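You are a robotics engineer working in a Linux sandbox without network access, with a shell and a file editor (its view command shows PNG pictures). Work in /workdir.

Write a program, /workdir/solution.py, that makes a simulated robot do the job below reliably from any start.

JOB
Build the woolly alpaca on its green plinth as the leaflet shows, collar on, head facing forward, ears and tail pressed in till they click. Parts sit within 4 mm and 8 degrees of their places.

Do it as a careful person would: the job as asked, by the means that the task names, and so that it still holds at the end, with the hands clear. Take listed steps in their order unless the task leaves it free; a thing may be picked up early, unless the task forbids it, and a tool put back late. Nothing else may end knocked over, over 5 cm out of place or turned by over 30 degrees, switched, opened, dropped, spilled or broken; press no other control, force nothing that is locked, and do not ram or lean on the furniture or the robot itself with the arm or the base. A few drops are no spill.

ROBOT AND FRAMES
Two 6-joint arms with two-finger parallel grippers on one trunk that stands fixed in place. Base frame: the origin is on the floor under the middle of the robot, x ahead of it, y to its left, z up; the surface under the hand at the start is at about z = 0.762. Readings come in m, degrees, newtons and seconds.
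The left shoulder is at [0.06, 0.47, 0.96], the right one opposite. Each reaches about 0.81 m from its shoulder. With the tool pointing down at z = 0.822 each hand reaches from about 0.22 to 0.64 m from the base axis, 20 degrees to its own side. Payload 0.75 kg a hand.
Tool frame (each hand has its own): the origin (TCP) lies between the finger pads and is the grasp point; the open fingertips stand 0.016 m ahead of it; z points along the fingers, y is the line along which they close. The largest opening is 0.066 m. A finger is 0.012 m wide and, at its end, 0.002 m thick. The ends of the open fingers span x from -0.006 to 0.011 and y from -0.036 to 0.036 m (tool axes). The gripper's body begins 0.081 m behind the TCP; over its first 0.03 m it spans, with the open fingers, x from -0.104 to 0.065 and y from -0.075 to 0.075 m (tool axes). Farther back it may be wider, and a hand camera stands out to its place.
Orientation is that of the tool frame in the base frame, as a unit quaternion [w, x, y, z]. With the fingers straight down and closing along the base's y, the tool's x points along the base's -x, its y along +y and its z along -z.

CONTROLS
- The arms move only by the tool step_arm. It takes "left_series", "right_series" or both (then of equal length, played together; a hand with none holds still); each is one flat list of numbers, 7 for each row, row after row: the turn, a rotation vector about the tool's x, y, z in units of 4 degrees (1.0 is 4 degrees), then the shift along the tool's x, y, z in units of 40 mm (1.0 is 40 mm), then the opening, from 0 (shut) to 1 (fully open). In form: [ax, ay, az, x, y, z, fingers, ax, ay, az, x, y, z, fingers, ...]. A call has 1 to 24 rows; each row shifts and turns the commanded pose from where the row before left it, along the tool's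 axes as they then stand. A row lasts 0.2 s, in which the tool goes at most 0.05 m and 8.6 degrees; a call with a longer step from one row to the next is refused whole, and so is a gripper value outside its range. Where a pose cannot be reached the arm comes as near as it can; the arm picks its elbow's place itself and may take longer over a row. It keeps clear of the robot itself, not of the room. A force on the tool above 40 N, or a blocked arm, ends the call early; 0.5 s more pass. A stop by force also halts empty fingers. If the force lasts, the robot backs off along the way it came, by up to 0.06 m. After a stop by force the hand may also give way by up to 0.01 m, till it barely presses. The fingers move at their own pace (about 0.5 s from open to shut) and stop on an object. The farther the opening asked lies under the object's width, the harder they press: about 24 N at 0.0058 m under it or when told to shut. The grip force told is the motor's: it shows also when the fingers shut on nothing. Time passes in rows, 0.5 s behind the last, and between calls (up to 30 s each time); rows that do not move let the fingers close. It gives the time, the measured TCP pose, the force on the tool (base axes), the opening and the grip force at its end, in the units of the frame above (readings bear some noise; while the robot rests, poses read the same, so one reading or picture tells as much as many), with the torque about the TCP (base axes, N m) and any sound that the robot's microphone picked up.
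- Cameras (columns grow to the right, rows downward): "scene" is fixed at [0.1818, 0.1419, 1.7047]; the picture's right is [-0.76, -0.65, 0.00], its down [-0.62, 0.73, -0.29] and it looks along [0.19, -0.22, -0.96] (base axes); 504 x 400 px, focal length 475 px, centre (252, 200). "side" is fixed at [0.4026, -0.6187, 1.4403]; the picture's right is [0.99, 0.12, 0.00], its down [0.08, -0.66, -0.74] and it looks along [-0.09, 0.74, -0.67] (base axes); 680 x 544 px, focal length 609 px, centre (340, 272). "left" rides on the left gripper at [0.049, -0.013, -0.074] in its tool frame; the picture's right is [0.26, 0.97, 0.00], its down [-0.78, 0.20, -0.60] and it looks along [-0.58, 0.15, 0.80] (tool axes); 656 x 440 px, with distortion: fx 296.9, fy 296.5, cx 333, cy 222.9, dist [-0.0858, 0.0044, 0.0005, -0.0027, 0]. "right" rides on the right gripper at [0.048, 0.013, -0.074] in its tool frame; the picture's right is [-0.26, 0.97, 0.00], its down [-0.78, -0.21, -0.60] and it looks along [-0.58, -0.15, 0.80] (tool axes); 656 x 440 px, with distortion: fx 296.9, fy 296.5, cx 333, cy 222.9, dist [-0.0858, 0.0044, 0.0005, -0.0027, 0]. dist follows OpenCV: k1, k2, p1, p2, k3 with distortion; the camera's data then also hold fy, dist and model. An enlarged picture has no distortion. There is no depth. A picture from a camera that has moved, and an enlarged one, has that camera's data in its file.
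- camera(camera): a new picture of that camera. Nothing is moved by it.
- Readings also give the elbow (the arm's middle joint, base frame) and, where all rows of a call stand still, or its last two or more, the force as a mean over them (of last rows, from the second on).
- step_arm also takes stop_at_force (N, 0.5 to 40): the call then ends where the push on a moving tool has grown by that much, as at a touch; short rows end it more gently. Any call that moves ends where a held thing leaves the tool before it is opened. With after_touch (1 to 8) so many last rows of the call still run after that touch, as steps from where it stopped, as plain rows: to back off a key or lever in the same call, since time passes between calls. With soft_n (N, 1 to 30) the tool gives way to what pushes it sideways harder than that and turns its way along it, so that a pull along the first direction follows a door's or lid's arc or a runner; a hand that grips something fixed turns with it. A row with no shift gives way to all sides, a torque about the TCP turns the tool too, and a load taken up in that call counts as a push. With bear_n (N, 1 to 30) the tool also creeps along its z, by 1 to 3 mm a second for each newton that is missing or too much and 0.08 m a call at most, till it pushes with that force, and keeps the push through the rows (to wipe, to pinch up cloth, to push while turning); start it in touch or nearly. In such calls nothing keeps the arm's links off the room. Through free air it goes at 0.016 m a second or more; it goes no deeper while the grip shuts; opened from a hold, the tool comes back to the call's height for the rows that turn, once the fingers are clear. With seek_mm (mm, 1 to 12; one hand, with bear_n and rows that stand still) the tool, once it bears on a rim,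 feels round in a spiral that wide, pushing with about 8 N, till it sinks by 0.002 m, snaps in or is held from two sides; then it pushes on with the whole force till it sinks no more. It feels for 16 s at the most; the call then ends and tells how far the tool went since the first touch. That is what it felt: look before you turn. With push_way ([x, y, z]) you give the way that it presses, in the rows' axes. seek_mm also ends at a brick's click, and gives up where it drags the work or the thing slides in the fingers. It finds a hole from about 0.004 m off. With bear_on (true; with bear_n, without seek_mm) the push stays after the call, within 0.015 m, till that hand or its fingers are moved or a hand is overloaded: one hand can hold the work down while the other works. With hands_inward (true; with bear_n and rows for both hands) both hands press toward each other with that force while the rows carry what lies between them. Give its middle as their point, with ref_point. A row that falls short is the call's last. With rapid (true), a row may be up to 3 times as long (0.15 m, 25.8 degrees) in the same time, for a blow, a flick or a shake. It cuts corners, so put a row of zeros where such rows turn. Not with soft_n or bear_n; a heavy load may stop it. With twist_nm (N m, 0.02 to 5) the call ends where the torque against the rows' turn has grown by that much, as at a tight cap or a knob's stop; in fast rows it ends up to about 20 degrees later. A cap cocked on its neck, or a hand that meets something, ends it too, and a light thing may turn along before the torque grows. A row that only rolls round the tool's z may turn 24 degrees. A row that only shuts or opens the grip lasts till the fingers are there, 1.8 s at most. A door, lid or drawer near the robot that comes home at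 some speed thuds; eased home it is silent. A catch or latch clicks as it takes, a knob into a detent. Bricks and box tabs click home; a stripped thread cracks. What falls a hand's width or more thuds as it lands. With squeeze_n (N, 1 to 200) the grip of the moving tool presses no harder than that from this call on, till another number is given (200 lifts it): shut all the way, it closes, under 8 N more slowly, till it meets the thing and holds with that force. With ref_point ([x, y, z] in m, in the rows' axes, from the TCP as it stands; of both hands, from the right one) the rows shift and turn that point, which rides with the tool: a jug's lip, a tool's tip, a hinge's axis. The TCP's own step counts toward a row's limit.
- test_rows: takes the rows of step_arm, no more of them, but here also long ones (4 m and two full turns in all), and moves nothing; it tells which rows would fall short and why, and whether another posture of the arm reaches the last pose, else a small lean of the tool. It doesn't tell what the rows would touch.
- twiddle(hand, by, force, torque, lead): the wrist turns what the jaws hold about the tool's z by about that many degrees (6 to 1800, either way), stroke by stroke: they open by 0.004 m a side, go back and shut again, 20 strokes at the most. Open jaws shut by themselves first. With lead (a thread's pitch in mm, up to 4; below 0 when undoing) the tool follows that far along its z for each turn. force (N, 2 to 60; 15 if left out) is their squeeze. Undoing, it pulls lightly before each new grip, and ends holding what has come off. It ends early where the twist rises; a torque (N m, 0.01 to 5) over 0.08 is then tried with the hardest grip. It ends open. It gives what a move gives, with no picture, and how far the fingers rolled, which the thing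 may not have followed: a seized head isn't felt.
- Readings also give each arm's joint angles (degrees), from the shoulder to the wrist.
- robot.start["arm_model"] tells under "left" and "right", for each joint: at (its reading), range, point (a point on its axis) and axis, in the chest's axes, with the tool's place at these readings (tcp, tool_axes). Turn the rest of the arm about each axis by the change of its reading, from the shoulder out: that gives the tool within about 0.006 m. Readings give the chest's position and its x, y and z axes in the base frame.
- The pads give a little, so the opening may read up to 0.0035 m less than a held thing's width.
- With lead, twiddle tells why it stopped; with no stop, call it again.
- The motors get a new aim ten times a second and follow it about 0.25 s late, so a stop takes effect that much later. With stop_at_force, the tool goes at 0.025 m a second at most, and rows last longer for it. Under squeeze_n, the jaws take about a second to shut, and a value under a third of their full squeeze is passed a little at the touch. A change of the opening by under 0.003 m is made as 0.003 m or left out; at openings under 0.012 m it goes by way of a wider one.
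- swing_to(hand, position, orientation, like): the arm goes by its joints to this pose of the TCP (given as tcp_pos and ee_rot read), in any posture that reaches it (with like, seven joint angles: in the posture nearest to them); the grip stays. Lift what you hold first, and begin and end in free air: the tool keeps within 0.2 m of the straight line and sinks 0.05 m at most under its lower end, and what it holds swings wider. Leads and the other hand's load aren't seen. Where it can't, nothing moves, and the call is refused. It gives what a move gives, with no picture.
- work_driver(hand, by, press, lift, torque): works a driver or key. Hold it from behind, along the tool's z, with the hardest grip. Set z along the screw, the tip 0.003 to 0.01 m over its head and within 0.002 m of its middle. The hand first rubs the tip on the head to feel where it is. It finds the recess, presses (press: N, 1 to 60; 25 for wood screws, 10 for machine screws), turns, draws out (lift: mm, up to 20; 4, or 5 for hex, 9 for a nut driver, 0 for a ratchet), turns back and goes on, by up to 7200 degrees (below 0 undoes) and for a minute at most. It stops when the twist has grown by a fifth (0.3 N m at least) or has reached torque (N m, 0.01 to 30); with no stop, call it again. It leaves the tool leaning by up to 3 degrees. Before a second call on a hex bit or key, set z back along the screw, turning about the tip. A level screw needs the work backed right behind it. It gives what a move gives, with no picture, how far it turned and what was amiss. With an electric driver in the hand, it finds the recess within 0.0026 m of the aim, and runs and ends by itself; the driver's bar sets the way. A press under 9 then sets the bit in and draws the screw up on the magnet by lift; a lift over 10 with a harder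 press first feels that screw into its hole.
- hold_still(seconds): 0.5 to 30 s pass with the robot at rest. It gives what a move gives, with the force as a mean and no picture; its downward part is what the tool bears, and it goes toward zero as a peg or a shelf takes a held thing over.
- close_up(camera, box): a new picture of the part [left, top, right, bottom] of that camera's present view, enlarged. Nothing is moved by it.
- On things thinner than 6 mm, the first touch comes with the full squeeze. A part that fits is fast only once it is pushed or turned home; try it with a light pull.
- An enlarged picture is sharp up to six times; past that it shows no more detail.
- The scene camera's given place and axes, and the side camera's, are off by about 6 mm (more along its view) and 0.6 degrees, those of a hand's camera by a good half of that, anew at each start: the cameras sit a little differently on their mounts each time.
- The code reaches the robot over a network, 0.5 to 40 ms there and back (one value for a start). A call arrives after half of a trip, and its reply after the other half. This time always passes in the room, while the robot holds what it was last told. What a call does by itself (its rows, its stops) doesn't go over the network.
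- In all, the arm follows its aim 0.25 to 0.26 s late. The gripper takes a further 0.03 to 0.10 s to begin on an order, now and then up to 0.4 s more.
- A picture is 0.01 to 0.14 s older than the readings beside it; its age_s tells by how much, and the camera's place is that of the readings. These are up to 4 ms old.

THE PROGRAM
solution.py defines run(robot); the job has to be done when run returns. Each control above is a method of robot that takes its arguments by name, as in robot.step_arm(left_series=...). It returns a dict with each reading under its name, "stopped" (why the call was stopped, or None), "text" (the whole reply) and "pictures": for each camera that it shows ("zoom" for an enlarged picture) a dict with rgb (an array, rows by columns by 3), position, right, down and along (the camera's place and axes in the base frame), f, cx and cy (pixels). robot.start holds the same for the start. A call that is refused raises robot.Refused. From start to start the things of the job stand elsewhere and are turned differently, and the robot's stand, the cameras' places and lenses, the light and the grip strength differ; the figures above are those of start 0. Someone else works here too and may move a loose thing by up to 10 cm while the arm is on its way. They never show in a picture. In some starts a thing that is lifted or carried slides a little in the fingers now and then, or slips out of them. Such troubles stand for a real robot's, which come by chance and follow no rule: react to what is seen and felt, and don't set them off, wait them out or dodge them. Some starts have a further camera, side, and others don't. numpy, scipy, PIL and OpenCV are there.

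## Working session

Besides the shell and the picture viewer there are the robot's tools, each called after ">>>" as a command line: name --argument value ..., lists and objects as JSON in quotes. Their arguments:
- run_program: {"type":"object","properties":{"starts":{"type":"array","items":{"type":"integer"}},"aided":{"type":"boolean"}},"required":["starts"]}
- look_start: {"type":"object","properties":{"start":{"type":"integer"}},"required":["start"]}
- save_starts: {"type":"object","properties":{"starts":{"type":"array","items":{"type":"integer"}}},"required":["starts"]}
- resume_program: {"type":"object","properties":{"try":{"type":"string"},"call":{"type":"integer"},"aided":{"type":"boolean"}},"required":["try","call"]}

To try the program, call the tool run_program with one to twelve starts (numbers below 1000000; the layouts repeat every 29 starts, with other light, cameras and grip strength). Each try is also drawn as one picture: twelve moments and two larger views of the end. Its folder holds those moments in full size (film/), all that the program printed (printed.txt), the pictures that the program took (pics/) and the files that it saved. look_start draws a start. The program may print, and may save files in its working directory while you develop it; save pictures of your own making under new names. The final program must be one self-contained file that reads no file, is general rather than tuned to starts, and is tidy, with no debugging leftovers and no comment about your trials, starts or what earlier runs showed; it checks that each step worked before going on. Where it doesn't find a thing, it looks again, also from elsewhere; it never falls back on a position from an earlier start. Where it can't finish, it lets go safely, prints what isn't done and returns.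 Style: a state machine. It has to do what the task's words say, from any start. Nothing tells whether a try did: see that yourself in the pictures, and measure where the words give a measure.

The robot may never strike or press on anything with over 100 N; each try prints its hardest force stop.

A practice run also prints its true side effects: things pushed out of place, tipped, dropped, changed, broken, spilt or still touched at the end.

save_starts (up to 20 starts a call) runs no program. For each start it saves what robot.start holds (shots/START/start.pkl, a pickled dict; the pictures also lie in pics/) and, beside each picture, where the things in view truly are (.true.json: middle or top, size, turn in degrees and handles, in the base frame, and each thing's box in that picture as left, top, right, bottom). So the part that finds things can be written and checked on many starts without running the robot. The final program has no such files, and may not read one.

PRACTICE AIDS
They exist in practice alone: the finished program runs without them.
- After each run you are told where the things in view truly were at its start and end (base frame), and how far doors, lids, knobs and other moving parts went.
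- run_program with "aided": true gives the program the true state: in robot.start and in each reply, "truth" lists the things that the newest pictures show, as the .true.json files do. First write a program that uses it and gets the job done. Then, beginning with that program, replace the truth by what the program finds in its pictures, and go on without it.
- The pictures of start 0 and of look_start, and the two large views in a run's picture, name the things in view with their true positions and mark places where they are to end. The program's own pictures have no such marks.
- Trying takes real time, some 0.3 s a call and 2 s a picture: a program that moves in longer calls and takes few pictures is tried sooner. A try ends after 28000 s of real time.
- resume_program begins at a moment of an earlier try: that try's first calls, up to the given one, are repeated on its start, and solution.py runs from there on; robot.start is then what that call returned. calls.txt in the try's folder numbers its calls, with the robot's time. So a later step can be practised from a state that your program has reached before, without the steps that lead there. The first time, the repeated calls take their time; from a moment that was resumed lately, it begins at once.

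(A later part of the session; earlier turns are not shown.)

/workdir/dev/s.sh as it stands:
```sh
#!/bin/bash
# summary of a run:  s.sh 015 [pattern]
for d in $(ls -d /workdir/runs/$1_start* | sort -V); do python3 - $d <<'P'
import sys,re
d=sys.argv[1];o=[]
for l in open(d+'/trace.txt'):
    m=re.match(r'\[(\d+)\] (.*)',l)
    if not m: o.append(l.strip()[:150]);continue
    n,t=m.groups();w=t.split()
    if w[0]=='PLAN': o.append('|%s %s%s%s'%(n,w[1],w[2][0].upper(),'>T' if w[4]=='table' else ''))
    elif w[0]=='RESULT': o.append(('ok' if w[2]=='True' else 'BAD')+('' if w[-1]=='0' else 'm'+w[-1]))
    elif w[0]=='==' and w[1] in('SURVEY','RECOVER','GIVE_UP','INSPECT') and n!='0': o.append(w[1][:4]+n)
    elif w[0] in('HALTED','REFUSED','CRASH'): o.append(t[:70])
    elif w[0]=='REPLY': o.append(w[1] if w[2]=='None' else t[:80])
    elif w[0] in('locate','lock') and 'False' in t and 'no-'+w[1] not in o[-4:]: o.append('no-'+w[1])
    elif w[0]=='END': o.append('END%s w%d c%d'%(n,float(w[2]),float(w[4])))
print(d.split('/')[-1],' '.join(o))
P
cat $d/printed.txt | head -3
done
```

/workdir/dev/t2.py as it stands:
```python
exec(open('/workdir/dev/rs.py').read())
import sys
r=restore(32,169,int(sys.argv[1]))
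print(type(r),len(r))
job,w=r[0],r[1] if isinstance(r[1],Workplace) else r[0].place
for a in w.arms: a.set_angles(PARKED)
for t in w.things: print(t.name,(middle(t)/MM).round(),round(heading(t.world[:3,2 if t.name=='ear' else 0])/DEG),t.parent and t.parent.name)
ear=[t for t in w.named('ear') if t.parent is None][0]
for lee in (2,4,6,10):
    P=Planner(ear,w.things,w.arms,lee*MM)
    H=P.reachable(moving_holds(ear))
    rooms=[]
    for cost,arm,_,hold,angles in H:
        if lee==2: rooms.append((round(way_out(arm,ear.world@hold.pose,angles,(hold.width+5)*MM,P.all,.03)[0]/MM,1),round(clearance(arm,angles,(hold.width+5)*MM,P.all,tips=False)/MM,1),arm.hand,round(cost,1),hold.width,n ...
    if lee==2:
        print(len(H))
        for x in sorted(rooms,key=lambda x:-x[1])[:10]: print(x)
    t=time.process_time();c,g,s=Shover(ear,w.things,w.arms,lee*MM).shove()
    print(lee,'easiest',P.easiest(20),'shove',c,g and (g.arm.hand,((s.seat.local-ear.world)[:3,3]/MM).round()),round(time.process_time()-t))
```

```bash
cd /workdir && cat src/g_senses.py
```

```text
# ----------------------------------------------------------------------------------------------
# The workplace: what stands where, how to look at it, and how to get about in it
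# ----------------------------------------------------------------------------------------------

PARKED = np.radians([-11.7, -40.7, 120.0, 0.0, 100.2, -11.7])
FOUND, SURE = 0.5, 0.78
ENLARGED = 4
KIT = ("leaflet", "plinth", "body", "leg rack", "parts rack", "head", "collar", "neck", "tail", "ear", "ear")


def zoom_box(lens, size, camera, points, most):
    """The part of a camera's picture that holds the points, enlarged at most so many times."""
    pixels, depth = project(lens, camera.world, points)
    size = np.array(size, float)
    pixels = np.clip(pixels[depth > 0.02], 0, size) if (depth > 0.02).any() else np.array([(0, 0), size])
    low, high = pixels.min(0), pixels.max(0)
    half = size / 2 * np.clip(((high - low) / size).max(), 1 / most, 0.999)
    centre = np.clip((low + high) / 2, half + 0.01, size - half - 0.01)
    return [float(v) for v in (*(centre - half), *(centre + half))]


def ball(centre, radius):
    return centre + radius * np.vstack([np.eye(3), -np.eye(3)])


def jolt(thing):
    """By how much a thing may have been displaced unseen."""
    pivot = thing.local[:3, :3] @ hub(thing)
    if thing.parent is None:
        return rest_doubt(thing, 4)
    if thing.parent.name == "tool":
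        return without_spin(thing, spread((3.5, 0.3, 3.5), 14 if thing.name == "tail" else (3, 11, 3), pivot))
    return spread((1, 1, 4), 4)


class Workplace:
    """The things on the table and the two arms, as far as the pictures have shown them."""

    def __init__(self, robot):
        self.robot, self.belief, self.random = robot, Belief(), np.random.default_rng(0)
        self.arms = [Arm(robot, hand, self.belief) for hand in HANDS]
        picture = robot.start["pictures"]["scene"]
        self.lens, self.size = {k: v for k, v in picture.items() if k != "rgb"}, picture["rgb"].shape[1::-1]
        self.overhead = Frame("scene", camera_pose(picture))
        self.belief.restart(self.overhead, spread(9, 0.7))
        self.kit, self.clutter = [Frame(name, shape=SHAPES[name]) for name in KIT], []
        for hole in RACK_HOLES:
            self.kit.append(Frame("leg", pose(p=np.array(hole) * MM), self.named("leg rack")[0], SHAPES["leg"]))
            self.belief.restart(self.kit[-1], spread((0.3, 0.3, 0.1), 0.6))
        self.lost, self.glimpsed, self.mirages = set(self.kit), set(), []
        self.calibrated, self.upset = set(), False

    @property
    def things(self):
        return [t for t in self.kit if t not in self.lost] + self.clutter

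    def named(self, name):
        return [t for t in self.kit if t.name == name]

    def family(self, thing):
        """The thing and all that it carries."""
        return [thing] + [t for t in self.kit if thing in t.chain()[1:]]

    def other(self, arm):
        return self.arms[arm is self.arms[0]]

    def blockers(self):
        return self.things + [limb for arm in self.arms for limb in arm.limbs]

    def obstacles(self, arm):
        return Solids([t for t in self.things if t is not arm.held] + self.other(arm).limbs + [STAND])

    def lose(self, thing):
        thing.hang_on(None)
        self.lost |= set(self.family(thing))
        self.glimpsed.discard(thing)

    def missed_at(self, thing, T):
        """Whether a close look has failed to show such a thing at that place before."""
        return any(name == thing.name and norm(apply(T, hub(thing)) - spot) < 0.015 for name, spot in self.mirages)

    # Pictures

    def snap(self, arm, points, most=4.0):
        """A picture of the points from the arm's camera."""
        box = zoom_box(arm.lens, arm.size, arm.camera, points, most)
        picture = self.robot.close_up(camera=arm.hand, box=box)["pictures"]["zoom"]
        arm.read_picture(picture)
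        return Shot(picture, arm.camera)

    def survey_shot(self):
        """The whole work area from overhead, pieced together from enlarged pictures. They are brought to the whole
        picture's exposure, but keep the highlights that are blown out in it."""
        whole = self.robot.camera(camera="scene")["pictures"]["scene"]["rgb"]
        tile = np.array(self.size) // ENLARGED
        area = [(x, y, TABLE_Z) for x in np.linspace(*AREA[:, 0], 12) for y in np.linspace(*AREA[:, 1], 16)]
        cells = np.clip(project(self.lens, self.overhead.world, area)[0] // tile, 0, ENLARGED - 1).astype(int)
        rgb = np.float32(cv2.resize(whole, None, fx=ENLARGED, fy=ENLARGED, interpolation=cv2.INTER_CUBIC))
        for cell in np.unique(cells, axis=0):
            box = [int(v) for v in (*(cell * tile), *((cell + 1) * tile))]
            picture = self.robot.close_up(camera="scene", box=box)["pictures"]["zoom"]
            left, top = cell * self.size
            patch, sharp = rgb[top:top + self.size[1], left:left + self.size[0]], np.float32(picture["rgb"])
            fair = np.maximum(patch, sharp) < 240
            sharp *= (patch[fair].sum() + 1) / (sharp[fair].sum() + 1)
            patch[:] = sharp * cv2.blur(patch + 2, (25, 25)) / cv2.blur(np.minimum(sharp, 255) + 2, (25, 25))
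        return Shot(dict(picture, rgb=rgb, cx=picture["cx"] + left, cy=picture["cy"] + top), self.overhead)

    # Keeping track of known things

    def refit(self, shots, thing, score):
        """Fits the thing afresh from guesses all around, as if it had been jolted; keeps that if it is better."""
        covariance, family = self.belief.covariance.copy(), [t for t in self.family(thing) if t not in self.lost]
        self.belief.loosen(thing, jolt(thing))
        fit = Fit(self.belief, shots, family, self.blockers(), [thing])
        best = score + 0.05, None
        firm = Solids([t for t in self.things if t.name in FLAT and t not in family and thing.parent is None])
        for k in range(14):
            fit.jump(self.random.multivariate_normal(np.zeros(6), fit.prior * (k > 0), method="eigh"))
            if k % 2 == 0:
                fit.lock_on(40)
            merit = fit.run(6).agreement() - 0.004 * fit.strain()
            if merit > best[0] and firm.distances(bulk_of(thing), MM).min() > -1.5 * MM:
                best = merit, fit.change
            if best[0] > SURE + 0.04:
                break
        if best[1] is None:
            self.belief.covariance = covariance
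            fit.undo()
        else:
            fit.jump(best[1])

    def study(self, shots, targets=()):
        """Corrects the belief by the shots. Gives, for each thing that they show enough of, how well it matched,
        and notes it as an upset if something else has plainly been moved."""
        blockers, scores = self.blockers(), {}
        things = [t for t in self.things if t.name in SHAPES and t.name != "leaflet"
                  and (t.name not in SMALL or t.parent is not None or t in targets)
                  and any(s.shows(apply(t.world, t.shape.cloud(20))).any() for s in shots)]
        for attempt in range(4):
            if not things:
                break
            fit = Fit(self.belief, shots, things, blockers).run()
            scores.update({t: fit.agreement(t) for t in things if fit.seen(t) >= 16})
            self.upset |= any(t.parent is None and t not in targets and fit.seen(t) >= 40 and scores[t] < 0.12
                              for t in things)
            doubtful = [t for t in targets if t in things and scores.get(t, 1) < SURE]
            wrong = [t for t in things if scores.get(t, 1) < FOUND - 0.05]
            if doubtful and attempt == 0:
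                fit.undo()
                for target in doubtful:
                    self.refit(shots, target, scores[target])
            elif wrong:
                fit.undo()
                things = [t for t in things if t not in wrong]
            else:
                fit.keep()
                break
        for part in self.things:
            if part.name in SMALL and part.parent is None:
                if lies_flat(part):
                    yaw, spot = heading(part.world[:3, 2]), apply(part.world, hub(part))
                    part.local = resting(part, *RESTS[part.name][0][:2], yaw, spot)
                part.local = shifted(part.local, max(-raised(part) - 0.7 * MM, 0) * UP)
        return scores

    # Finding lost things

    def try_place(self, shots, search, others, guess, unusual):
        """Fits the searched thing from a guess at its place; gives its score, its evidence and the open fit."""
        thing, family = search.thing, search.family
        thing.local, doubt = guess, 0
        if thing.name in HANDLING:
            rise = lift_clear(thing, Solids([t for t in others if t.name in FLAT]), shots[0].camera.world[:3, 3])
            doubt = 0.2 * np.outer(rise, rise) + spread(0, 6) * rise.any()
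            unusual = unusual and not rise.any()
        self.belief.restart(thing, rest_doubt(thing, 25) + doubt)
        fit = Fit(self.belief, shots, family, others + family).run(4 if thing.name in SMALL else 8)
        edges, tint = (float(v[0, 0]) for v in search.merits(0, Solids(others + family), 200, 3))
        score = tint * (0.6 * fit.agreement() + 0.4 * min(edges / 0.6, 1)) - 0.004 * fit.strain() - 0.1 * unusual
        score += 0.06 * (thing.name == "ear" and shots[0].camera is not self.overhead and lies_flat(thing))
        if thing.name in HANDLING and (shots[0].shows(apply(thing.world, thing.shape.cloud(6))).mean() < 0.7
                                       or not is_plausible(thing, Solids([t for t in others if t in self.things]))):
            score = 0.0
        return score, (score - 0.33) * fit.seen(), fit

    def locate(self, shot, thing, rests, least):
        """Searches the shot for a lost thing at rest. If it scores the least, it is taken up with its place."""
        family, last, best = self.family(thing), thing.local, (0.0, 0.0, None)
        others = [t for t in self.blockers()
                  if t not in family and (t.name != "unseen" or shot.camera is self.overhead)]
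        search = Search(shot, family, others)
        for guess in search.guesses(rests, 16):
            if shot.camera is not self.overhead or not self.missed_at(thing, guess[0]):
                score, evidence, fit = self.try_place([shot], search, others, *guess)
                fit.undo()
                best = max(best, (evidence, score, guess), key=lambda option: option[0])
        if best[1] < least:
            thing.local = last
            return best[1]
        self.try_place([shot], search, others, *best[2])[2].keep()
        self.lost -= set(family)
        if thing.name in SMALL and shot.camera is self.overhead and best[1] < SURE - 0.08:
            self.glimpsed.add(thing)
        self.clutter = [t for t in self.clutter
                        if t.name != "unseen" or Solids([t]).distances(middle(thing)[None], MM)[0] > 0]
        return best[1]

    def sockets(self, part):
        """The free seats, and for a leg the free holes of its rack, in which the part may stand."""
        places = [step[1:] for step in STEPS + [("leg", "leg rack", RACK_HOLES)] if step[0] == part.name]
        seats = [seat for base, holes in places for seat in seats_on(part.name, self.named(base)[0], holes)]
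        return [seat for seat in seats if seat.base not in self.lost and all(
            norm((t.world - seat_pose(seat))[:3, 3]) > 8 * MM for t in self.named(part.name) if t not in self.lost)]

    def locate_in_socket(self, shot, part):
        """Looks whether a lost part stands in a socket. If it does, it is taken up with its place."""
        family, last = self.family(part), part.local
        for seat in self.sockets(part):
            part.parent, part.local = seat.base, seat.local
            self.belief.restart(part, 0.1 * jolt(part))
            fit = Fit(self.belief, [shot], family, self.blockers() + family).run(3)
            if fit.seen() >= 16 and fit.agreement() - 0.004 * fit.strain() > FOUND + 0.12:
                fit.keep()
                self.lost -= set(family)
                return
            fit.undo()
        part.parent, part.local = None, last

    def find_lost(self, shot):
        """Searches the shot for all that is lost, the large and plain things first."""
        for thing in self.kit:
            if thing.name == "collar" and shot.camera is self.overhead and not self.calibrated:
                self.clutter = find_clutter(shot, [t for t in self.kit if t not in self.lost])
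            if thing in self.lost and thing.parent is None and self.calibrated:
                self.locate_in_socket(shot, thing)
            rests = RESTS[thing.name]
            if thing in self.lost and thing.parent is None and thing.name not in SMALL and len(rests) > 1:
                self.locate(shot, thing, rests[:1], SURE - 0.06)
            if thing in self.lost and thing.parent is None:
                self.locate(shot, thing, rests, FOUND + 0.1 * (thing.name in ("ear", "leg")))

    def take_stock(self, shot):
        """Checks every thing against a wide shot, and searches it for those that are not where they were.
        Parts that seem to be gone from their sockets are then looked at closely."""
        for _ in range(2):
            scores = self.study([shot], [t for t in self.things if t.parent is None and t.name in SHAPES])
            for thing, score in scores.items():
                if thing.parent is None and score < FOUND - 0.05:
                    self.lose(thing)
            lost = set(self.lost)
            self.find_lost(shot)
            if all(len(self.family(t)) == 1 for t in lost - self.lost):
                break
        for part in sorted(scores, key=lambda t: len(t.chain())):
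            if scores[part] < FOUND - 0.1 and part not in self.lost and part.parent in self.kit:
                if not self.calibrated or not self.confirm(part):
                    self.lose(part)

    def vantages(self, spot):
        """The views of a spot on the table that a free hand can take: the arm, its readings and its camera's place."""
        solids = Solids(self.things + [STAND])
        for arm, swing, elevation in itertools.product(self.arms, (0, 35, -35, 70, -70), (75, 55, 35)):
            T = viewing_pose(arm, spot, heading(spot - arm.origin) + swing * DEG, elevation * DEG, 0.24)
            cost, angles = best_posture(arm, T)
            if arm.held is None and cost < 8 and clearance(arm, angles, arm.width, solids) > ROOM - MM:
                yield arm, angles, (T @ arm.camera.local)[:3, 3]

    def sweep(self, wanted):
        """Looks over the table with the hands' cameras till the wanted things are found: first near where they
        were, and where the overhead camera doesn't see."""
        cells = np.array([(x, y, TABLE_Z + 0.007) for x in np.arange(0.2, 0.66, 0.02)
                          for y in np.arange(-0.32, 0.35, 0.02)])
        cells[Solids([t for t in self.things if t.name in FLAT]).distances(cells, MM) < 0, 2] += 0.023
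        solids = Solids(self.things)
        cells = cells[solids.distances(cells, MM) > 0]
        near = np.linalg.norm(cells[:, None] - cells, axis=2) < 0.075
        gaps = np.min([np.linalg.norm((cells - middle(t))[:, :2], axis=1) for t in wanted], axis=0)
        hidden = solids.hide(cells, self.overhead.world[:3, 3], 8 * MM)
        chances = (np.exp(-(gaps / 0.1) ** 2) + 0.03) * (1 + 5 * hidden) * self.random.uniform(0.5, 1.5, len(cells))
        for _ in range(14):
            if self.lost.isdisjoint(wanted):
                return
            k = np.argmax(near @ chances + 8 * chances)
            views = [(near[k] & ~solids.hide(cells, eye, 3 * MM), arm, angles)
                     for arm, angles, eye in self.vantages(cells[k])]
            if views:
                seen, arm, angles = max(views, key=lambda view: view[0] @ chances)
                self.travel(arm, angles)
                shot = self.snap(arm, ball(cells[k], 0.1), 1.8)
                self.study([shot])
                self.find_lost(shot)
                chances[seen] *= 0.12
            chances[near[k]] *= 0.5

    # Getting about

    def travel(self, arm, goal):
        """Takes the arm through free air to the readings, with the other one out of its way."""
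        load = None if arm.held is None else apply(arm.held.local, arm.held.shape.cloud(8))
        if clearance(arm, goal, arm.width, Solids(self.other(arm).limbs), tips=False) < 0.012:
            self.park(self.other(arm))
        path, room = find_way(arm, goal, self.obstacles(arm), load)
        if room < 0 and self.park(self.other(arm), insist=False):
            path, room = find_way(arm, goal, self.obstacles(arm), load)
        if room < -0.012:
            raise Halted("no way through")
        arm.follow(path)

    def park(self, arm, insist=True):
        """Folds an empty arm away, out of the overhead camera's view; tells whether it moved."""
        if arm.held is not None or norm(arm.angles - PARKED) < 8 * DEG:
            return False
        path, room = find_way(arm, PARKED, self.obstacles(arm))
        if room < (-0.012 if insist else 0):
            return False
        arm.follow(path)
        return True

    def view(self, arm, target, views, thing=None):
        """Goes to the first that it can of some views (swing, elevation, roll, distance) of the target; for a thing,
        to those first that show the most of it. Tells whether it did."""
        bearing = heading(target - arm.origin)
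        poses = [viewing_pose(arm, target, bearing + swing * DEG, elevation * DEG, distance, roll * DEG)
                 for swing, elevation, roll, distance in views]
        if thing is not None:
            screens = Solids([t for t in self.things if t is not thing])
            points = apply(thing.world, thing.shape.cloud(6))
            poses.sort(key=lambda T: round(5 * screens.hide(points, apply(T, arm.camera.local[:3, 3])).mean()))
        for T in poses:
            angles = min(arm.postures(T), key=lambda q: abs(q[3]), default=None)
            if angles is not None and clearance(arm, angles, arm.width, Solids(self.things + [STAND])) > ROOM - MM:
                if clearance(arm, angles, arm.width, self.obstacles(arm)) < ROOM - MM:
                    self.park(self.other(arm))
                if clearance(arm, angles, arm.width, self.obstacles(arm)) > ROOM - MM:
                    self.travel(arm, angles)
                    return True
        return False

    def lay_anew(self, shot, ear, score):
        """An ear looks much the same end for end, and tilted or flat. Lays it flat, either way round, if the shot
        shows it better so; gives its score."""
        best = score + (0.04 if lies_flat(ear) else -0.04), score, ear.local
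        spot = shot.on_level(shot.project(apply(ear.world, hub(ear)))[0], TABLE_Z + 6 * MM)[0]
        for yaw in heading(ear.world[:3, 2]) + np.array([0, math.pi]):
            ear.local = resting(ear, *RESTS["ear"][0][:2], yaw, spot)
            self.belief.restart(ear, jolt(ear))
            score = self.study([shot], [ear]).get(ear, 0)
            if score > best[0] and norm(apply(ear.world, hub(ear)) - spot) < 0.012:
                best = score + 0.04, score, ear.local
        ear.local = best[2]
        self.belief.restart(ear, 0.1 * jolt(ear))
        return best[1]

    def shows_part(self, shot, part):
        """Studies a close shot of the part; tells whether the part is there, or None if the shot can't tell.
        Faint signs are enough for one that has been found again where it was missed."""
        root = part.chain()[-1]
        self.glimpsed.discard(part)
        scores = self.study([shot], list(dict.fromkeys([root, part])))
        if part not in scores:
            return None
        if part is root and self.missed_at(part, part.world) and FOUND - 0.18 < scores[part] < FOUND + 0.03:
            return True
        if part.name == "ear" and part is root and raised(part) < 6 * MM and scores[part] < SURE - 0.08:
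            return self.lay_anew(shot, part, scores[part]) > FOUND + 0.03
        return scores[part] > FOUND + 0.08 * (part.name != "tail") and scores.get(root, 1) > FOUND - 0.1

    def confirm(self, part):
        """Looks closely at a part, with the other hand too if need be; gives false if the looks speak against it."""
        elevations, verdict = (75, 62, 50) if part.parent is None else (35, 20, 55), True
        views = [(swing, elevation, 0, 0.2) for elevation in elevations for swing in (0, 30, -30)]
        for thing in part.chain():
            self.belief.loosen(thing, (0.3 if thing is part else 0.1) * jolt(thing))
        for arm in sorted(self.arms, key=lambda arm: norm(middle(part) - arm.origin)):
            if arm.held is None and self.view(arm, middle(part), views, part):
                shown = self.shows_part(self.snap(arm, ball(middle(part), 0.07)), part)
                if shown:
                    return True
                verdict &= shown is None
        return verdict

    def lock_on(self, arm, shot, things):
        """Fits the things to a wide shot from the arm's camera, however that is rolled; tells whether they match."""
        fit, best = Fit(self.belief, [shot], things, self.blockers()), (0.0, None)
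        fit.sample()
        doubt = np.mean([fit.doubt(match) for match in fit.matches] or [0])
        for spin in (0, 2.5, -2.5, 5, -5, 7.5, -7.5, 10, -10) if doubt > 3 else (0,):
            fit.undo()
            arm.linkage.displace(arm.linkage.errors, np.radians([0, 0, 0, 0, 0, spin]))
            if doubt > 3:
                fit.resume().lock_on(min(3.5 * doubt, 75))
            best = max(best, (fit.run(6).agreement(), fit.change), key=lambda pair: pair[0])
            if best[0] > SURE:
                break
        if best[0] < FOUND + 0.1:
            fit.undo()
            return False
        fit.jump(best[1])
        fit.run(3).keep()
        return True

    def calibrate(self, arm):
        """Looks at the kit from several postures, which shows how the arm and its camera truly sit."""
        kit, good = [t for t in self.things if t.name in SHAPES and t.name not in SMALL + ("leaflet",)], 0
        centre = np.mean([middle(t) for t in kit if t.name in ("plinth", "body", "leg rack", "parts rack", "head")], 0)
        for view in ((0, 62, 0, 0.34), (12, 72, 65, 0.30), (-25, 42, 20, 0.29), (10, 50, -30, 0.27),
                     (-10, 76, -85, 0.29), (0, 70, -10, 0.26), (-12, 55, 45, 0.33), (5, 58, -55, 0.33)):
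            if good < 6 and self.view(arm, centre, [view]):
                picture = self.robot.camera(camera=arm.hand)["pictures"][arm.hand]
                arm.read_picture(picture)
                good += self.lock_on(arm, Shot(picture, arm.camera), kit)
        if good >= 3:
            self.calibrated.add(arm)
        self.park(arm)

    def watch(self, eye, arm, postures, points):
        """Posts the idle arm where it sees the points from the side, clear of the other arm's postures."""
        focus, now, scenes = points.mean(0), arm.angles, []
        for angles in postures:
            arm.set_angles(angles)
            scenes.append(Solids([t for t in self.things if t is not arm.held] + arm.limbs + [STAND]))
        rival = heading(focus - arm.camera.world[:3, 3])
        arm.set_angles(now)
        scenes.append(self.obstacles(eye))
        best = math.inf, None
        for swing, elevation, distance in itertools.product(range(-60, 61, 20), (15, 28, 42), (0.22, 0.28)):
            T = viewing_pose(eye, focus, heading(focus - eye.origin) + swing * DEG, elevation * DEG, distance)
            cost, angles = best_posture(eye, T)
            if cost < 6:
                camera = (T @ eye.camera.local)[:3, 3]
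                cost = (0.3 * cost + 3 * scenes[-2].hide(points, camera).mean() + 5 * (distance - 0.22)
                        + abs(math.cos(heading(focus - camera) - rival)) + abs(elevation - 28) / 60
                        + 0.3 * norm(angles - eye.angles))
                if cost < best[0] and min(clearance(eye, angles, eye.width, s) for s in scenes) > 0.025:
                    best = cost, angles
        if best[1] is None:
            self.park(eye)
        elif norm(best[1] - eye.angles) > 4 * DEG:
            self.travel(eye, best[1])
        return best[1] is not None

    def free_spots(self, part, count=7):
        """Roomy places on the table, amid the kit, to set a part down at; each with a cost."""
        others = [t for t in self.things if t is not part]
        hull = cv2.convexHull(np.float32([middle(t)[:2] for t in self.things if t.name in HANDLING or t.name in FLAT]))
        spots = np.array([(x, y, TABLE_Z + 0.008) for x in np.arange(0.27, 0.56, 0.01)
                          for y in np.arange(max(hull[:, 0, 1].min(), -0.22), 0.25, 0.01)])
        radius = np.linalg.norm(part.shape.corners - hub(part), axis=1).max()
        rooms = Solids(others + [STAND]).distances(spots, radius + 0.05) - radius
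        outside = np.array([max(-cv2.pointPolygonTest(hull, tuple(s[:2]), True), 0) for s in spots])
        plinth = np.linalg.norm(spots - middle(self.named("plinth")[0]), axis=1)
        costs, found = (0.05 - rooms) * 60 + 25 * outside + 3 * plinth, []
        for k in np.argsort(costs):
            if len(found) < count and rooms[k] > 0.004 and all(norm(spots[k] - s) > 0.07 for _, s in found):
                found.append((costs[k], spots[k]))
        return found
```

```bash
cd /workdir && awk -F'[][]' '$2>=638 && $2<=725' runs/032_start169/trace.txt | grep -v '   n \| settle ' | cut -c1-190 | head -60; ls runs/032_start169/ov | tail -30 | tr '\n' ' '; python3 dev/t2.py 691 2>&1 | tail -40
```

```text
[638] == RECOVER
[642] == SURVEY
[657] study [657] *plinth=0.97 *leg rack=0.82 *parts rack=0.87 *ear=0.55 [-0.  0. -0. -0. -0.  0.] [ -2.3  -4.7   0.    0.    0.  -10.5] 0.5s
[657] == CHOOSE
[657] SHOVE ear left [657.  68. 768.] [ -4. -14.   0.] [ 0.61 -0.35 -0.71] 7.5s
[657] == SHOVE
[658] grip 0.00 0.00
[659] travel left [31. 58. 56. -2. 23. 95.] err [-0.   0.1  0.  -0.1  0.1 -0.5] 0.1s
[660] study [660] *ear=0.66 [ 2.   4.6  0.  -0.   0.   8.6] 0.2s
[660] study [660] *ear=0.64 [-0.2 -0.   0.   0.  -0.  -0.6] 0.2s
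[660] study [660] *ear=0.44 [0. 0. 0. 0. 0. 0.] 0.2s
[677] == SURVEY
[692] study [692] *plinth=0.97 *leg rack=0.82 *parts rack=0.87 [ 0.  0. -0. -0. -0. -0.] [ 0. -0. -0.  0. -0.  0.] 0.1s
[692] socket ear False
[692] locate ear 3 0.71 True [616.  34. 768.] tilt 90
[692] == CHOOSE
[692] == SURVEY
[706] study [706] *plinth=0.96 *leg rack=0.82 *parts rack=0.87 *ear=0.53 [-0. -0.  0. -0. -0.  0.] [ 0.1 -0.   0.1 -0.2 -0.2  0.2] 0.6s
[706] == CHOOSE
[706] == EXAMINE
[706] == CHOOSE
[706] == SURVEY
[720] study [720] *plinth=0.96 *leg rack=0.81 *parts rack=0.86 *ear=0.50 [-0. -0.  0.  0. -0.  0.] [ 0.7 -0.2  0.   0.  -0.   2.1] 0.7s
[720] == CHOOSE
[720] == EXAMINE
[720] == CHOOSE
[720] == SURVEY
0620.jpg 0620.pkl 0623.jpg 0623.pkl 0657.jpg 0657.pkl 0660.jpg 0660.pkl 0692.jpg 0692.pkl 0706.jpg 0706.pkl 0720.jpg 0720.pkl 0734.jpg 0734.pkl 0748.jpg 0748.pkl 0762.jpg 0762.pkl 0776.jpg 0776.pkl 0790.jpg 0790.pkl 0804.jpg 0804.pkl 0818.jpg 0818.pkl 0832.jpg 0832.pkl Traceback (most recent call last):
  File "/workdir/dev/t2.py", line 3, in <module>
    r=restore(32,169,int(sys.argv[1]))
  File "<string>", line 7, in restore
FileNotFoundError: [Errno 2] No such file or directory: '/workdir/runs/032_start169/ov/0691.pkl'
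```

View /workdir/runs/032_start169/film.png

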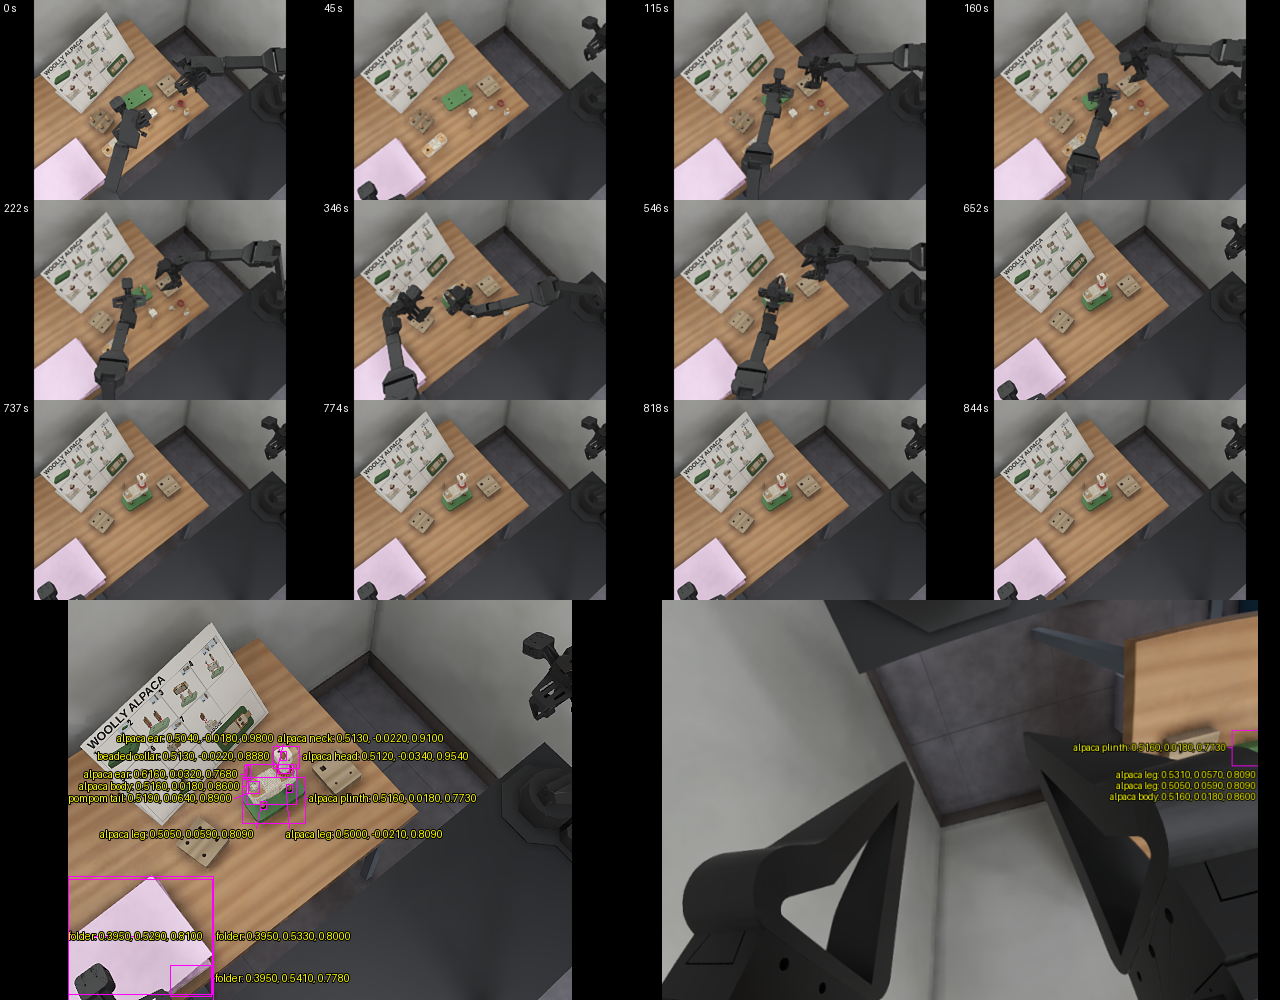

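```bash
cd /workdir && bash dev/s.sh 027 | cut -c1-420 | grep -B1 -i "not done"; bash dev/s.sh 028 | cut -c1-600 | grep -B1 -i "not done"; for r in 020 021 022 023 024 025 026; do for d in runs/${r}_start*; do if [ -s $d/printed.txt ]; then echo $d $(head -c 150 $d/printed.txt | tr '\n' ' '); fi; done; done
```

```text
027_start108 |44 earL>T |71 legL ok |117 legL ok |167 legL ok |208 legL ok |256 bodyL REPLY None stopped in row 1 (left hand): the held thing left the tool; the comma HALTED stopped in row 1 (left hand): the held thing left the tool; the RECO272 SURV279 |293 bodyR REPLY thud, thud stopped in row 5 (right hand): the held thing left the tool; th HALTED stopped in row 5 (right hand): the held thing left the tool; th REC
Not done: body, tail, neck, collar, head, ear
runs/020_start27 Not done: ear
runs/022_start101 Not done: leg, body, tail, neck, collar, head, ear
runs/022_start102 Not done: head, ear
runs/022_start107 Not done: ear
runs/026_start108 Not done: ear
```

```bash
cd /workdir && cat src/d_arm.py
```

```text
# ----------------------------------------------------------------------------------------------
# The arms
# ----------------------------------------------------------------------------------------------

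UPPER_ARM, FOREARM, WRIST_TO_TCP = np.array([0.05955, 0.0, 0.3]), 0.3, 0.1997
LOWEST = np.radians([-175, -104, 2, -175, -105, -175])
HIGHEST = np.radians([175, 70, 178, 175, 126, 175])
DOWN = np.diag([-1.0, 1.0, -1.0])
FULL_OPENING = 0.066
FINGERTIP = np.array([3.5, 0.0, 16.0]) * MM

STIFFNESS = np.array([60.0, 330.0, 220.0, 80.0, 100.0, 12.0])
UNMODELLED = spread(0.5, 0.13)


def finger_shapes(side):
    slices = [(16, -1.5, 8.7, 0, 1.6), (-30, -21.5, 17, 3.7, 24.5), (-47, -29, 28, 5, 27.5), (-69, -22, 16, 6, 26)]
    slices = [(z, x0, x1, side * y0, side * y1) for z, x0, x1, y0, y1 in slices]
    return Shape().boxes(*slices[:2]), Shape().boxes(*slices[1:])


def palm_shape(side):
    blocks = [(-94, -69, -22, 16, -76, 76), (-200, -90, -36, 24, -30, 30), (-140, -92, -120, -66, -23, 23),
              (-140, -116, -66, -36, -20, 20), (-100, -78, 16, 62, 13 * side - 13, 13 * side + 13)]
    shape = Shape()
    for low, high, *span in blocks:
        shape.boxes((low, *span), (high, *span))
    return shape


FINGER_SHAPES = {side: finger_shapes(side) for side in (1, -1)}
FOREARM_SHAPE = Shape().boxes((-25, -25, 25, -38, 38), (150, -25, 25, -38, 38)).boxes(
    (150, -36, 36, -40, 40), (322, -36, 36, -40, 40))
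UPPER_ARM_SHAPE = Shape().boxes((0, -25, 25, -50, 50), (310, -25, 70, -45, 45))


class Linkage(Frame):
    """From an arm's shoulder to its TCP. Its unknowns are the errors of the six joint readings."""

    def __init__(self, side, shoulder):
        super().__init__("linkage", parent=shoulder)
        self.side, self.reading, self.errors = side, np.zeros(6), np.zeros(6)

    def links(self, angles):
        """The upper arm's, forearm's and TCP's poses from the shoulder, and the joints' axes."""
        a, b, c, d, e, f = angles
        upper = rot_z(self.side * a) @ rot_y(b)
        fore = upper @ rot_y(c)
        rolled = fore @ rot_z(self.side * d)
        tool = rolled @ rot_y(e) @ rot_z(self.side * f)
        elbow = upper @ UPPER_ARM
        tcp = elbow + FOREARM * fore[:, 2] + WRIST_TO_TCP * tool[:, 2]
        axes = self.side * UP, upper[:, 1], upper[:, 1], self.side * fore[:, 2], rolled[:, 1], self.side * tool[:, 2]
        return pose(upper), pose(rolled, elbow), pose(tool, tcp), np.array(axes)

    def tcp(self, angles):
        return self.links(angles)[2]

    def jacobian(self, angles):
        """The TCP's twist for each joint, in the shoulder's axes."""
        _, fore, tool, axes = self.links(angles)
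        pivots = np.array([(0, 0, 0), (0, 0, 0), fore[:3, 3]] + [tool[:3, 3] - WRIST_TO_TCP * tool[:3, 2]] * 3)
        return np.vstack([np.cross(axes, tool[:3, 3] - pivots).T, axes.T])

    def solutions(self, T):
        """The joint angles, elbow up, that put the TCP at T from the shoulder."""
        wrist = T[:3, 3] - WRIST_TO_TCP * T[:3, 2]
        upper, kink = norm(UPPER_ARM), math.atan2(UPPER_ARM[0], UPPER_ARM[2])
        cosine = (wrist @ wrist - upper ** 2 - FOREARM ** 2) / (2 * upper * FOREARM)
        if abs(cosine) > 1:
            return []
        bend, waist = math.acos(cosine), heading(wrist)
        lean = (math.atan2(math.hypot(wrist[0], wrist[1]), wrist[2]) - kink
                - math.atan2(FOREARM * math.sin(bend), upper + FOREARM * cosine))
        M = (rot_z(waist) @ rot_y(lean + bend + kink)).T @ T[:3, :3]
        pitch = math.atan2(math.hypot(M[0, 2], M[1, 2]), M[2, 2])
        return [np.array([self.side * waist, lean, bend + kink, self.side * math.atan2(k * M[1, 2], k * M[0, 2]),
                          k * pitch, self.side * math.atan2(k * M[2, 1], -k * M[2, 0])]) for k in (1, -1)]

    def state(self):
        return self.errors

    def displace(self, state, change):
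        self.errors = state + change
        self.local = self.tcp(self.reading + self.errors)

    def change_from(self, state):
        return self.errors - state

    def lever(self, point):
        return super().lever(point) @ self.jacobian(self.reading + self.errors)


class Drive:
    """How the joints trail their commands: they sag under the arm's weight, and turn only once the command has
    crossed a slack that friction leaves. What the commands are truly off by is learnt from every free move."""

    def __init__(self, linkage):
        self.linkage, self.trim = linkage, np.zeros(12)
        self.covariance = np.diag(np.radians([0] * 6 + [0.06] * 6 + [0.03, 0.1, 0.06, 0.03, 0.04, 0.03]) ** 2)
        self.command = None

    def lose_track(self, angles):
        self.command = angles - self.lag(angles)[0]
        self.covariance[:6] = self.covariance[:, :6] = 0
        self.covariance[:6, :6] = spread(5, 0.8, self.linkage.tcp(angles)[:3, 3])

    def lag(self, angles):
        """The joints' sag, and half their slack."""
        _, fore, tool, axes = self.linkage.links(angles)
        elbow, wrist = fore[:3, 3], tool[:3, 3] - WRIST_TO_TCP * tool[:3, 2]
        hand = wrist + 0.1 * tool[:3, 2]
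        levers = elbow + wrist + hand, wrist + hand - 2 * elbow, hand - wrist, hand - wrist
        loads = np.array([0, *(cross(UP, lever) @ axis for lever, axis in zip(levers, axes[1:])), 0])
        sag = loads * (0, 0.89, 0.68, 4.6, 2.6, 0)
        slack = 0.117, max(0.315 + 0.45 * loads[1], 0.4), 0.39, 0.106, 0.175, 0.1
        return np.radians(sag) + self.trim[:6], np.maximum(np.radians(slack) + self.trim[6:], 0.03 * DEG)

    def lead(self, angles, ways):
        """The command under which joints that turn these ways (1, -1, or 0 for still) read these angles."""
        sag, slack = self.lag(angles)
        return angles - sag + ways * slack

    def urge(self, angles, ways):
        """The further lead for joints that stick, so that they already trail these ways by more than their slack."""
        sag, slack = self.lag(angles)
        return ways * np.clip(ways * (self.command + sag - angles) - slack - 0.1 * DEG, 0, 0.5 * DEG)

    def scatter(self, angles):
        """The covariance of what each move adds to the joints' aim by chance."""
        back = np.linalg.pinv(self.linkage.jacobian(angles), 0.01)
        return back @ spread(0.6, 0.13) @ back.T + np.diag(np.radians([0.05, 0.08, 0.1, 0.05, 0.05, 0.05]) ** 2)

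    def best_step(self, angles, lever, wanted):
        """The joints' step that brings lever @ step nearest to what is wanted; joints left still add no scatter."""
        scatter, best = 0.6 * self.scatter(angles), (math.inf, None)
        for free in map(np.array, itertools.product((0, 1), repeat=6)):
            used = lever * free
            step = np.linalg.solve(used.T @ used + 1e-3 * np.eye(6), used.T @ wanted)
            cost = norm(used @ step - wanted) ** 2 + np.trace(used @ scatter @ used.T)
            best = min(best, (cost, step), key=lambda pair: pair[0])
        return best[1]

    def learn(self, angles, ways, travel):
        """Takes in where a free move, travel radians long, has ended, with the joints last turning these ways."""
        self.covariance[6:12, 6:12] += np.eye(6) * (0.01 * DEG) ** 2 * (1 + min(travel / DEG, 60))
        sag, slack = self.lag(angles)
        behind = self.command + sag - angles
        ways = np.where((ways == 0) & (np.abs(behind) > slack), np.sign(behind), ways)
        offset = np.eye(6)
        offset[:3, 3:] = -skew(self.linkage.tcp(angles)[:3, 3])
        offset = np.linalg.pinv(self.linkage.jacobian(angles), 0.01) @ offset
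        turned = ways != 0
        H, surprise = np.hstack([offset, np.eye(6), -np.diag(ways)])[turned], (ways * slack - behind)[turned]
        S = H @ self.covariance @ H.T + self.scatter(angles)[np.ix_(turned, turned)]
        S += np.diag(np.maximum(surprise ** 2 - 5 * np.diag(S), 0))
        gain = self.covariance @ H.T @ np.linalg.inv(S)
        self.covariance -= gain @ S @ gain.T
        self.command, self.trim = self.command + offset @ gain[:6] @ surprise, self.trim + gain[6:] @ surprise


class Halted(Exception):
    """A move was cut short, or there is no way to make it."""


def camera_pose(picture):
    left, _, right = np.linalg.svd(np.array([picture["right"], picture["down"], picture["along"]]).T)
    return pose(left @ right, picture["position"])


class Arm:
    """One arm: where it truly is, what it was told, and how to get it somewhere despite its friction."""

    def __init__(self, robot, hand, belief):
        self.robot, self.hand, self.belief = robot, hand, belief
        side = 1 if hand == "right" else -1
        self.origin = np.array([0.06, -0.47 * side, 0.96])
        self.shoulder = Frame("shoulder", pose(p=self.origin))
        self.linkage = Linkage(side, self.shoulder)
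        self.tool = Frame("tool", parent=self.linkage, shape=palm_shape(side))
        self.fingers = [Frame("finger", parent=self.tool, shape=s) for k in (1, -1) for s in FINGER_SHAPES[k]]
        self.upper = Frame("upper arm", parent=self.shoulder, shape=UPPER_ARM_SHAPE)
        self.fore = Frame("forearm", parent=self.shoulder, shape=FOREARM_SHAPE)
        self.limbs = [self.tool, self.upper, self.fore] + self.fingers
        belief.restart(self.shoulder, spread(2.5, (0.35, 0.35, 0.05)))
        belief.restart(self.linkage, np.diag(np.radians([1.2, 0.7, 0.7, 2.2, 1.4, 1.8]) ** 2))
        belief.restart(self.tool, UNMODELLED)
        self.width = self.opening = FULL_OPENING
        self.held, self.clicked, self.failures = None, False, []
        self.read(robot.start)
        self.drive = Drive(self.linkage)
        self.drive.lose_track(self.angles)
        self.lens = {k: v for k, v in robot.start["pictures"][hand].items() if k != "rgb"}
        self.size = robot.start["pictures"][hand]["rgb"].shape[1::-1]
        self.mount = inverse(self.told_pose(self.angles)) @ camera_pose(self.lens)
        self.camera = Frame(hand, self.mount, self.tool)
        along = np.concatenate([self.mount[:3, 2] * 5 * MM, np.zeros(3)])
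        belief.restart(self.camera, spread(2.5, 0.4) + np.outer(along, along))

    @property
    def angles(self):
        return self.linkage.reading

    def told_pose(self, angles):
        return shifted(self.linkage.tcp(angles), self.origin)

    def pose_at(self, angles):
        """Where the tool truly is when the joints read these angles."""
        return self.shoulder.local @ self.linkage.tcp(angles + self.linkage.errors) @ self.tool.local

    def postures(self, T):
        """The readings, within the joints' ranges, that put the tool truly at T."""
        local = inverse(self.shoulder.local) @ T @ inverse(self.tool.local)
        found = [q - self.linkage.errors for q in self.linkage.solutions(local)]
        return [q for q in found if (q > LOWEST + 2.5 * DEG).all() and (q < HIGHEST - 2.5 * DEG).all()]

    def posture_near(self, T, angles):
        """The readings for T that continue from the angles, or None."""
        found = [q for q in self.postures(T) if np.abs(q - angles).max() < 70 * DEG]
        return min(found, key=lambda q: norm(q - angles), default=None)

    def refine(self, angles, twist):
        """Rounded angles, made to agree with a finer reading of the TCP's position or pose."""
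        jacobian = self.linkage.jacobian(angles)[:len(twist)]
        noise = np.diag(np.array([0.05 * MM] * 3 + [0.02 * DEG] * 3)[:len(twist)] / (0.05 * DEG)) ** 2
        return angles + jacobian.T @ np.linalg.solve(jacobian @ jacobian.T + noise, twist)

    def take_angles(self, angles):
        keep = math.exp(-norm(angles - self.angles) / (50 * DEG))
        self.belief.fade(self.tool, keep, (1.005 - keep ** 2) * UNMODELLED)
        self.tool.local = nudged(np.eye(4), keep * twist_between(np.eye(4), self.tool.local))
        self.set_angles(angles)

    def set_angles(self, angles):
        self.linkage.reading = angles
        self.linkage.displace(self.linkage.errors, 0)
        self.upper.local, self.fore.local = self.linkage.links(angles + self.linkage.errors)[:2]

    def read(self, reply):
        angles = np.radians(np.delete(reply[self.hand + "_joint angles"], 2))
        self.take_angles(self.refine(angles, np.array(reply[self.hand + "_tcp_pos"]) - self.told_pose(angles)[:3, 3]))
        self.width = reply[self.hand + "_gripper_width"]
        self.clicked |= any(sound in str(reply.get("heard")) for sound in ("click", "snap"))
        for finger, side in zip(self.fingers, (1, 1, -1, -1)):
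            finger.local = pose(p=(0, side * self.width / 2, 0))

    def read_picture(self, picture):
        told = camera_pose(picture) @ inverse(self.mount)
        self.take_angles(self.refine(self.angles, twist_between(self.told_pose(self.angles), told)))

    def send(self, commands):
        """Plays the joint commands, each in as few rows as it can take."""
        rows, reached = [], []
        for start, end in zip([self.drive.command] + commands, commands):
            twist = twist_between(self.linkage.tcp(start), self.linkage.tcp(end))
            length = max(norm(twist[:3]) / 0.047, norm(twist[3:]) / (8.1 * DEG), np.abs(end - start).max() / (14 * DEG))
            steps = np.linspace(start, end, 2 + int(length))
            poses = [self.linkage.tcp(q) for q in steps]
            rows += [[*(rot_log(A[:3, :3].T @ B[:3, :3]) / (4 * DEG)), *(apply(inverse(A), B[:3, 3]) / 0.04),
                      self.opening / FULL_OPENING] for A, B in zip(poses, poses[1:])]
            reached += list(steps[1:])
        for k in range(0, len(rows), 24):
            reply = self.robot.step_arm(**{self.hand + "_series": [float(v) for row in rows[k:k + 24] for v in row]})
            self.read(reply)
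            last = reached[k:k + 24][-1]
            self.drive.command = min([last] + self.linkage.solutions(self.linkage.tcp(last)),
                                     key=lambda q: norm(q - self.angles))
            if reply["stopped"] or any("out of reach" in key for key in reply):
                self.drive.lose_track(self.angles)
                raise Halted(reply["stopped"] or "out of reach")

    def pace(self, corners, speed):
        """Readings along the corners, speed metres apart at the most, easing off toward the end."""
        dense = np.vstack([np.linspace(a, b, 2 + int(np.abs(b - a).max() / (4 * DEG)))[:-1]
                           for a, b in zip(corners, corners[1:])] + [corners[-1]])
        poses = [self.linkage.tcp(q) for q in dense]
        twists = np.array([twist_between(A, B) for A, B in zip(poses, poses[1:])])
        effort = np.max([np.linalg.norm(twists[:, :3], axis=1) / speed,
                         np.linalg.norm(twists[:, 3:], axis=1) / (7.6 * DEG),
                         np.abs(np.diff(dense, axis=0)).max(1) / (10 * DEG)], axis=0)
        marks = np.concatenate([[0], np.cumsum(effort + 1e-9)])
        steps = [0.0, 0.5] + [1.0] * max(math.ceil(marks[-1] - 1.4), 0) + [0.6, 0.3]
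        when = np.cumsum(steps) * marks[-1] / sum(steps)
        return np.array([np.interp(when, marks, column) for column in dense.T]).T

    def follow(self, path, speed=0.044):
        """Goes through free air along the path of readings."""
        points = self.pace([self.angles] + path, speed)
        steps = np.diff(points, axis=0)
        ways = np.sign(steps) * (np.abs(steps) > 0.01 * DEG)
        self.send([self.drive.lead(points[0], 0.7 * ways[0])] + list(map(self.drive.lead, points[1:], ways)))
        steady = (ways[-1] == ways[-2]) & (np.abs(points[-1] - points[-3]) > 0.4 * DEG)
        self.drive.learn(self.angles, ways[-1] * steady, norm(points[-1] - points[0]))

    def line(self, shift, speed=0.03):
        """Carries the tool straight by the shift, as far as the arm reaches."""
        path, T = [self.angles], self.tool.world
        for share in np.linspace(0, 1, 2 + int(norm(shift) / 0.02))[1:]:
            angles = self.posture_near(shifted(T, share * shift), path[-1])
            if angles is None:
                break
            path.append(angles)
        self.follow(path, speed)

    def grip(self, opening):
        self.opening = min(opening, FULL_OPENING)
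        self.send([self.drive.command])

    def miss(self, goal, point):
        """The twist about the point (tool frame) that would take the tool to the goal."""
        return np.concatenate([apply(goal, point) - apply(self.tool.world, point),
                               twist_between(self.tool.world, goal)[3:]])

    def nudge(self, goal, point, push=None):
        """One short move of the point (tool frame) toward its place. Where it may touch something, push is given:
        with how many newtons it is to press down besides, or zero."""
        before, miss = self.angles, self.miss(goal, point)
        jacobian = self.linkage.lever(apply(self.tool.world, point))
        weights = 1 / np.array([0.5 * MM, 0.5 * MM, 0.8 * MM, 0.6 * DEG, 0.6 * DEG, 0.8 * DEG])
        step = self.drive.best_step(before, weights[:, None] * jacobian, weights * miss)
        if norm(step) > 3 * DEG:
            target = self.posture_near(goal, before)
            step = step * 3 * DEG / norm(step) if target is None else target - before
        more = -push * jacobian[2] / STIFFNESS if push else self.drive.urge(before, np.sign(step))
        self.send([self.drive.lead(before + step, np.sign(step)) + more])
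        if push is None:
            moved = self.angles - before
            self.drive.learn(self.angles, np.sign(moved) * (np.abs(moved) > 0.1 * DEG), norm(moved))

    def settle(self, goal, point, tolerance, stride=0.012, tries=8, push=None):
        """Brings the point (tool frame) to its place, sinking by at most stride a move; tells if it got there."""
        for _ in range(tries + int(max(-self.miss(goal, point)[2], 0) / stride)):
            miss = self.miss(goal, point)
            if norm(miss[:2]) < tolerance and abs(miss[2]) < 1.5 * tolerance and norm(miss[3:]) < 1.2 * DEG:
                return True
            sink = stride if norm(miss[:2]) < max(4 * tolerance, 3 * MM) else 0
            self.nudge(shifted(goal, max(-miss[2] - sink, 0) * UP), point, push)
            if min(sink, -miss[2]) > 7 * MM and self.miss(goal, point)[2] - miss[2] < 1.5 * MM:
                raise Halted("something is in the way")
        return norm(self.miss(goal, point)[:3]) < 2.5 * tolerance

    def rise(self, height, stride):
        """Draws the fingertips straight up in short moves, out of what they may touch."""
        start = self.tool.world
        for _ in range(3 + int(height / stride)):
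            risen = -self.miss(start, FINGERTIP)[2]
            if risen > height - MM:
                break
            self.nudge(shifted(start, min(risen + stride, height) * UP), FINGERTIP, 0)
```

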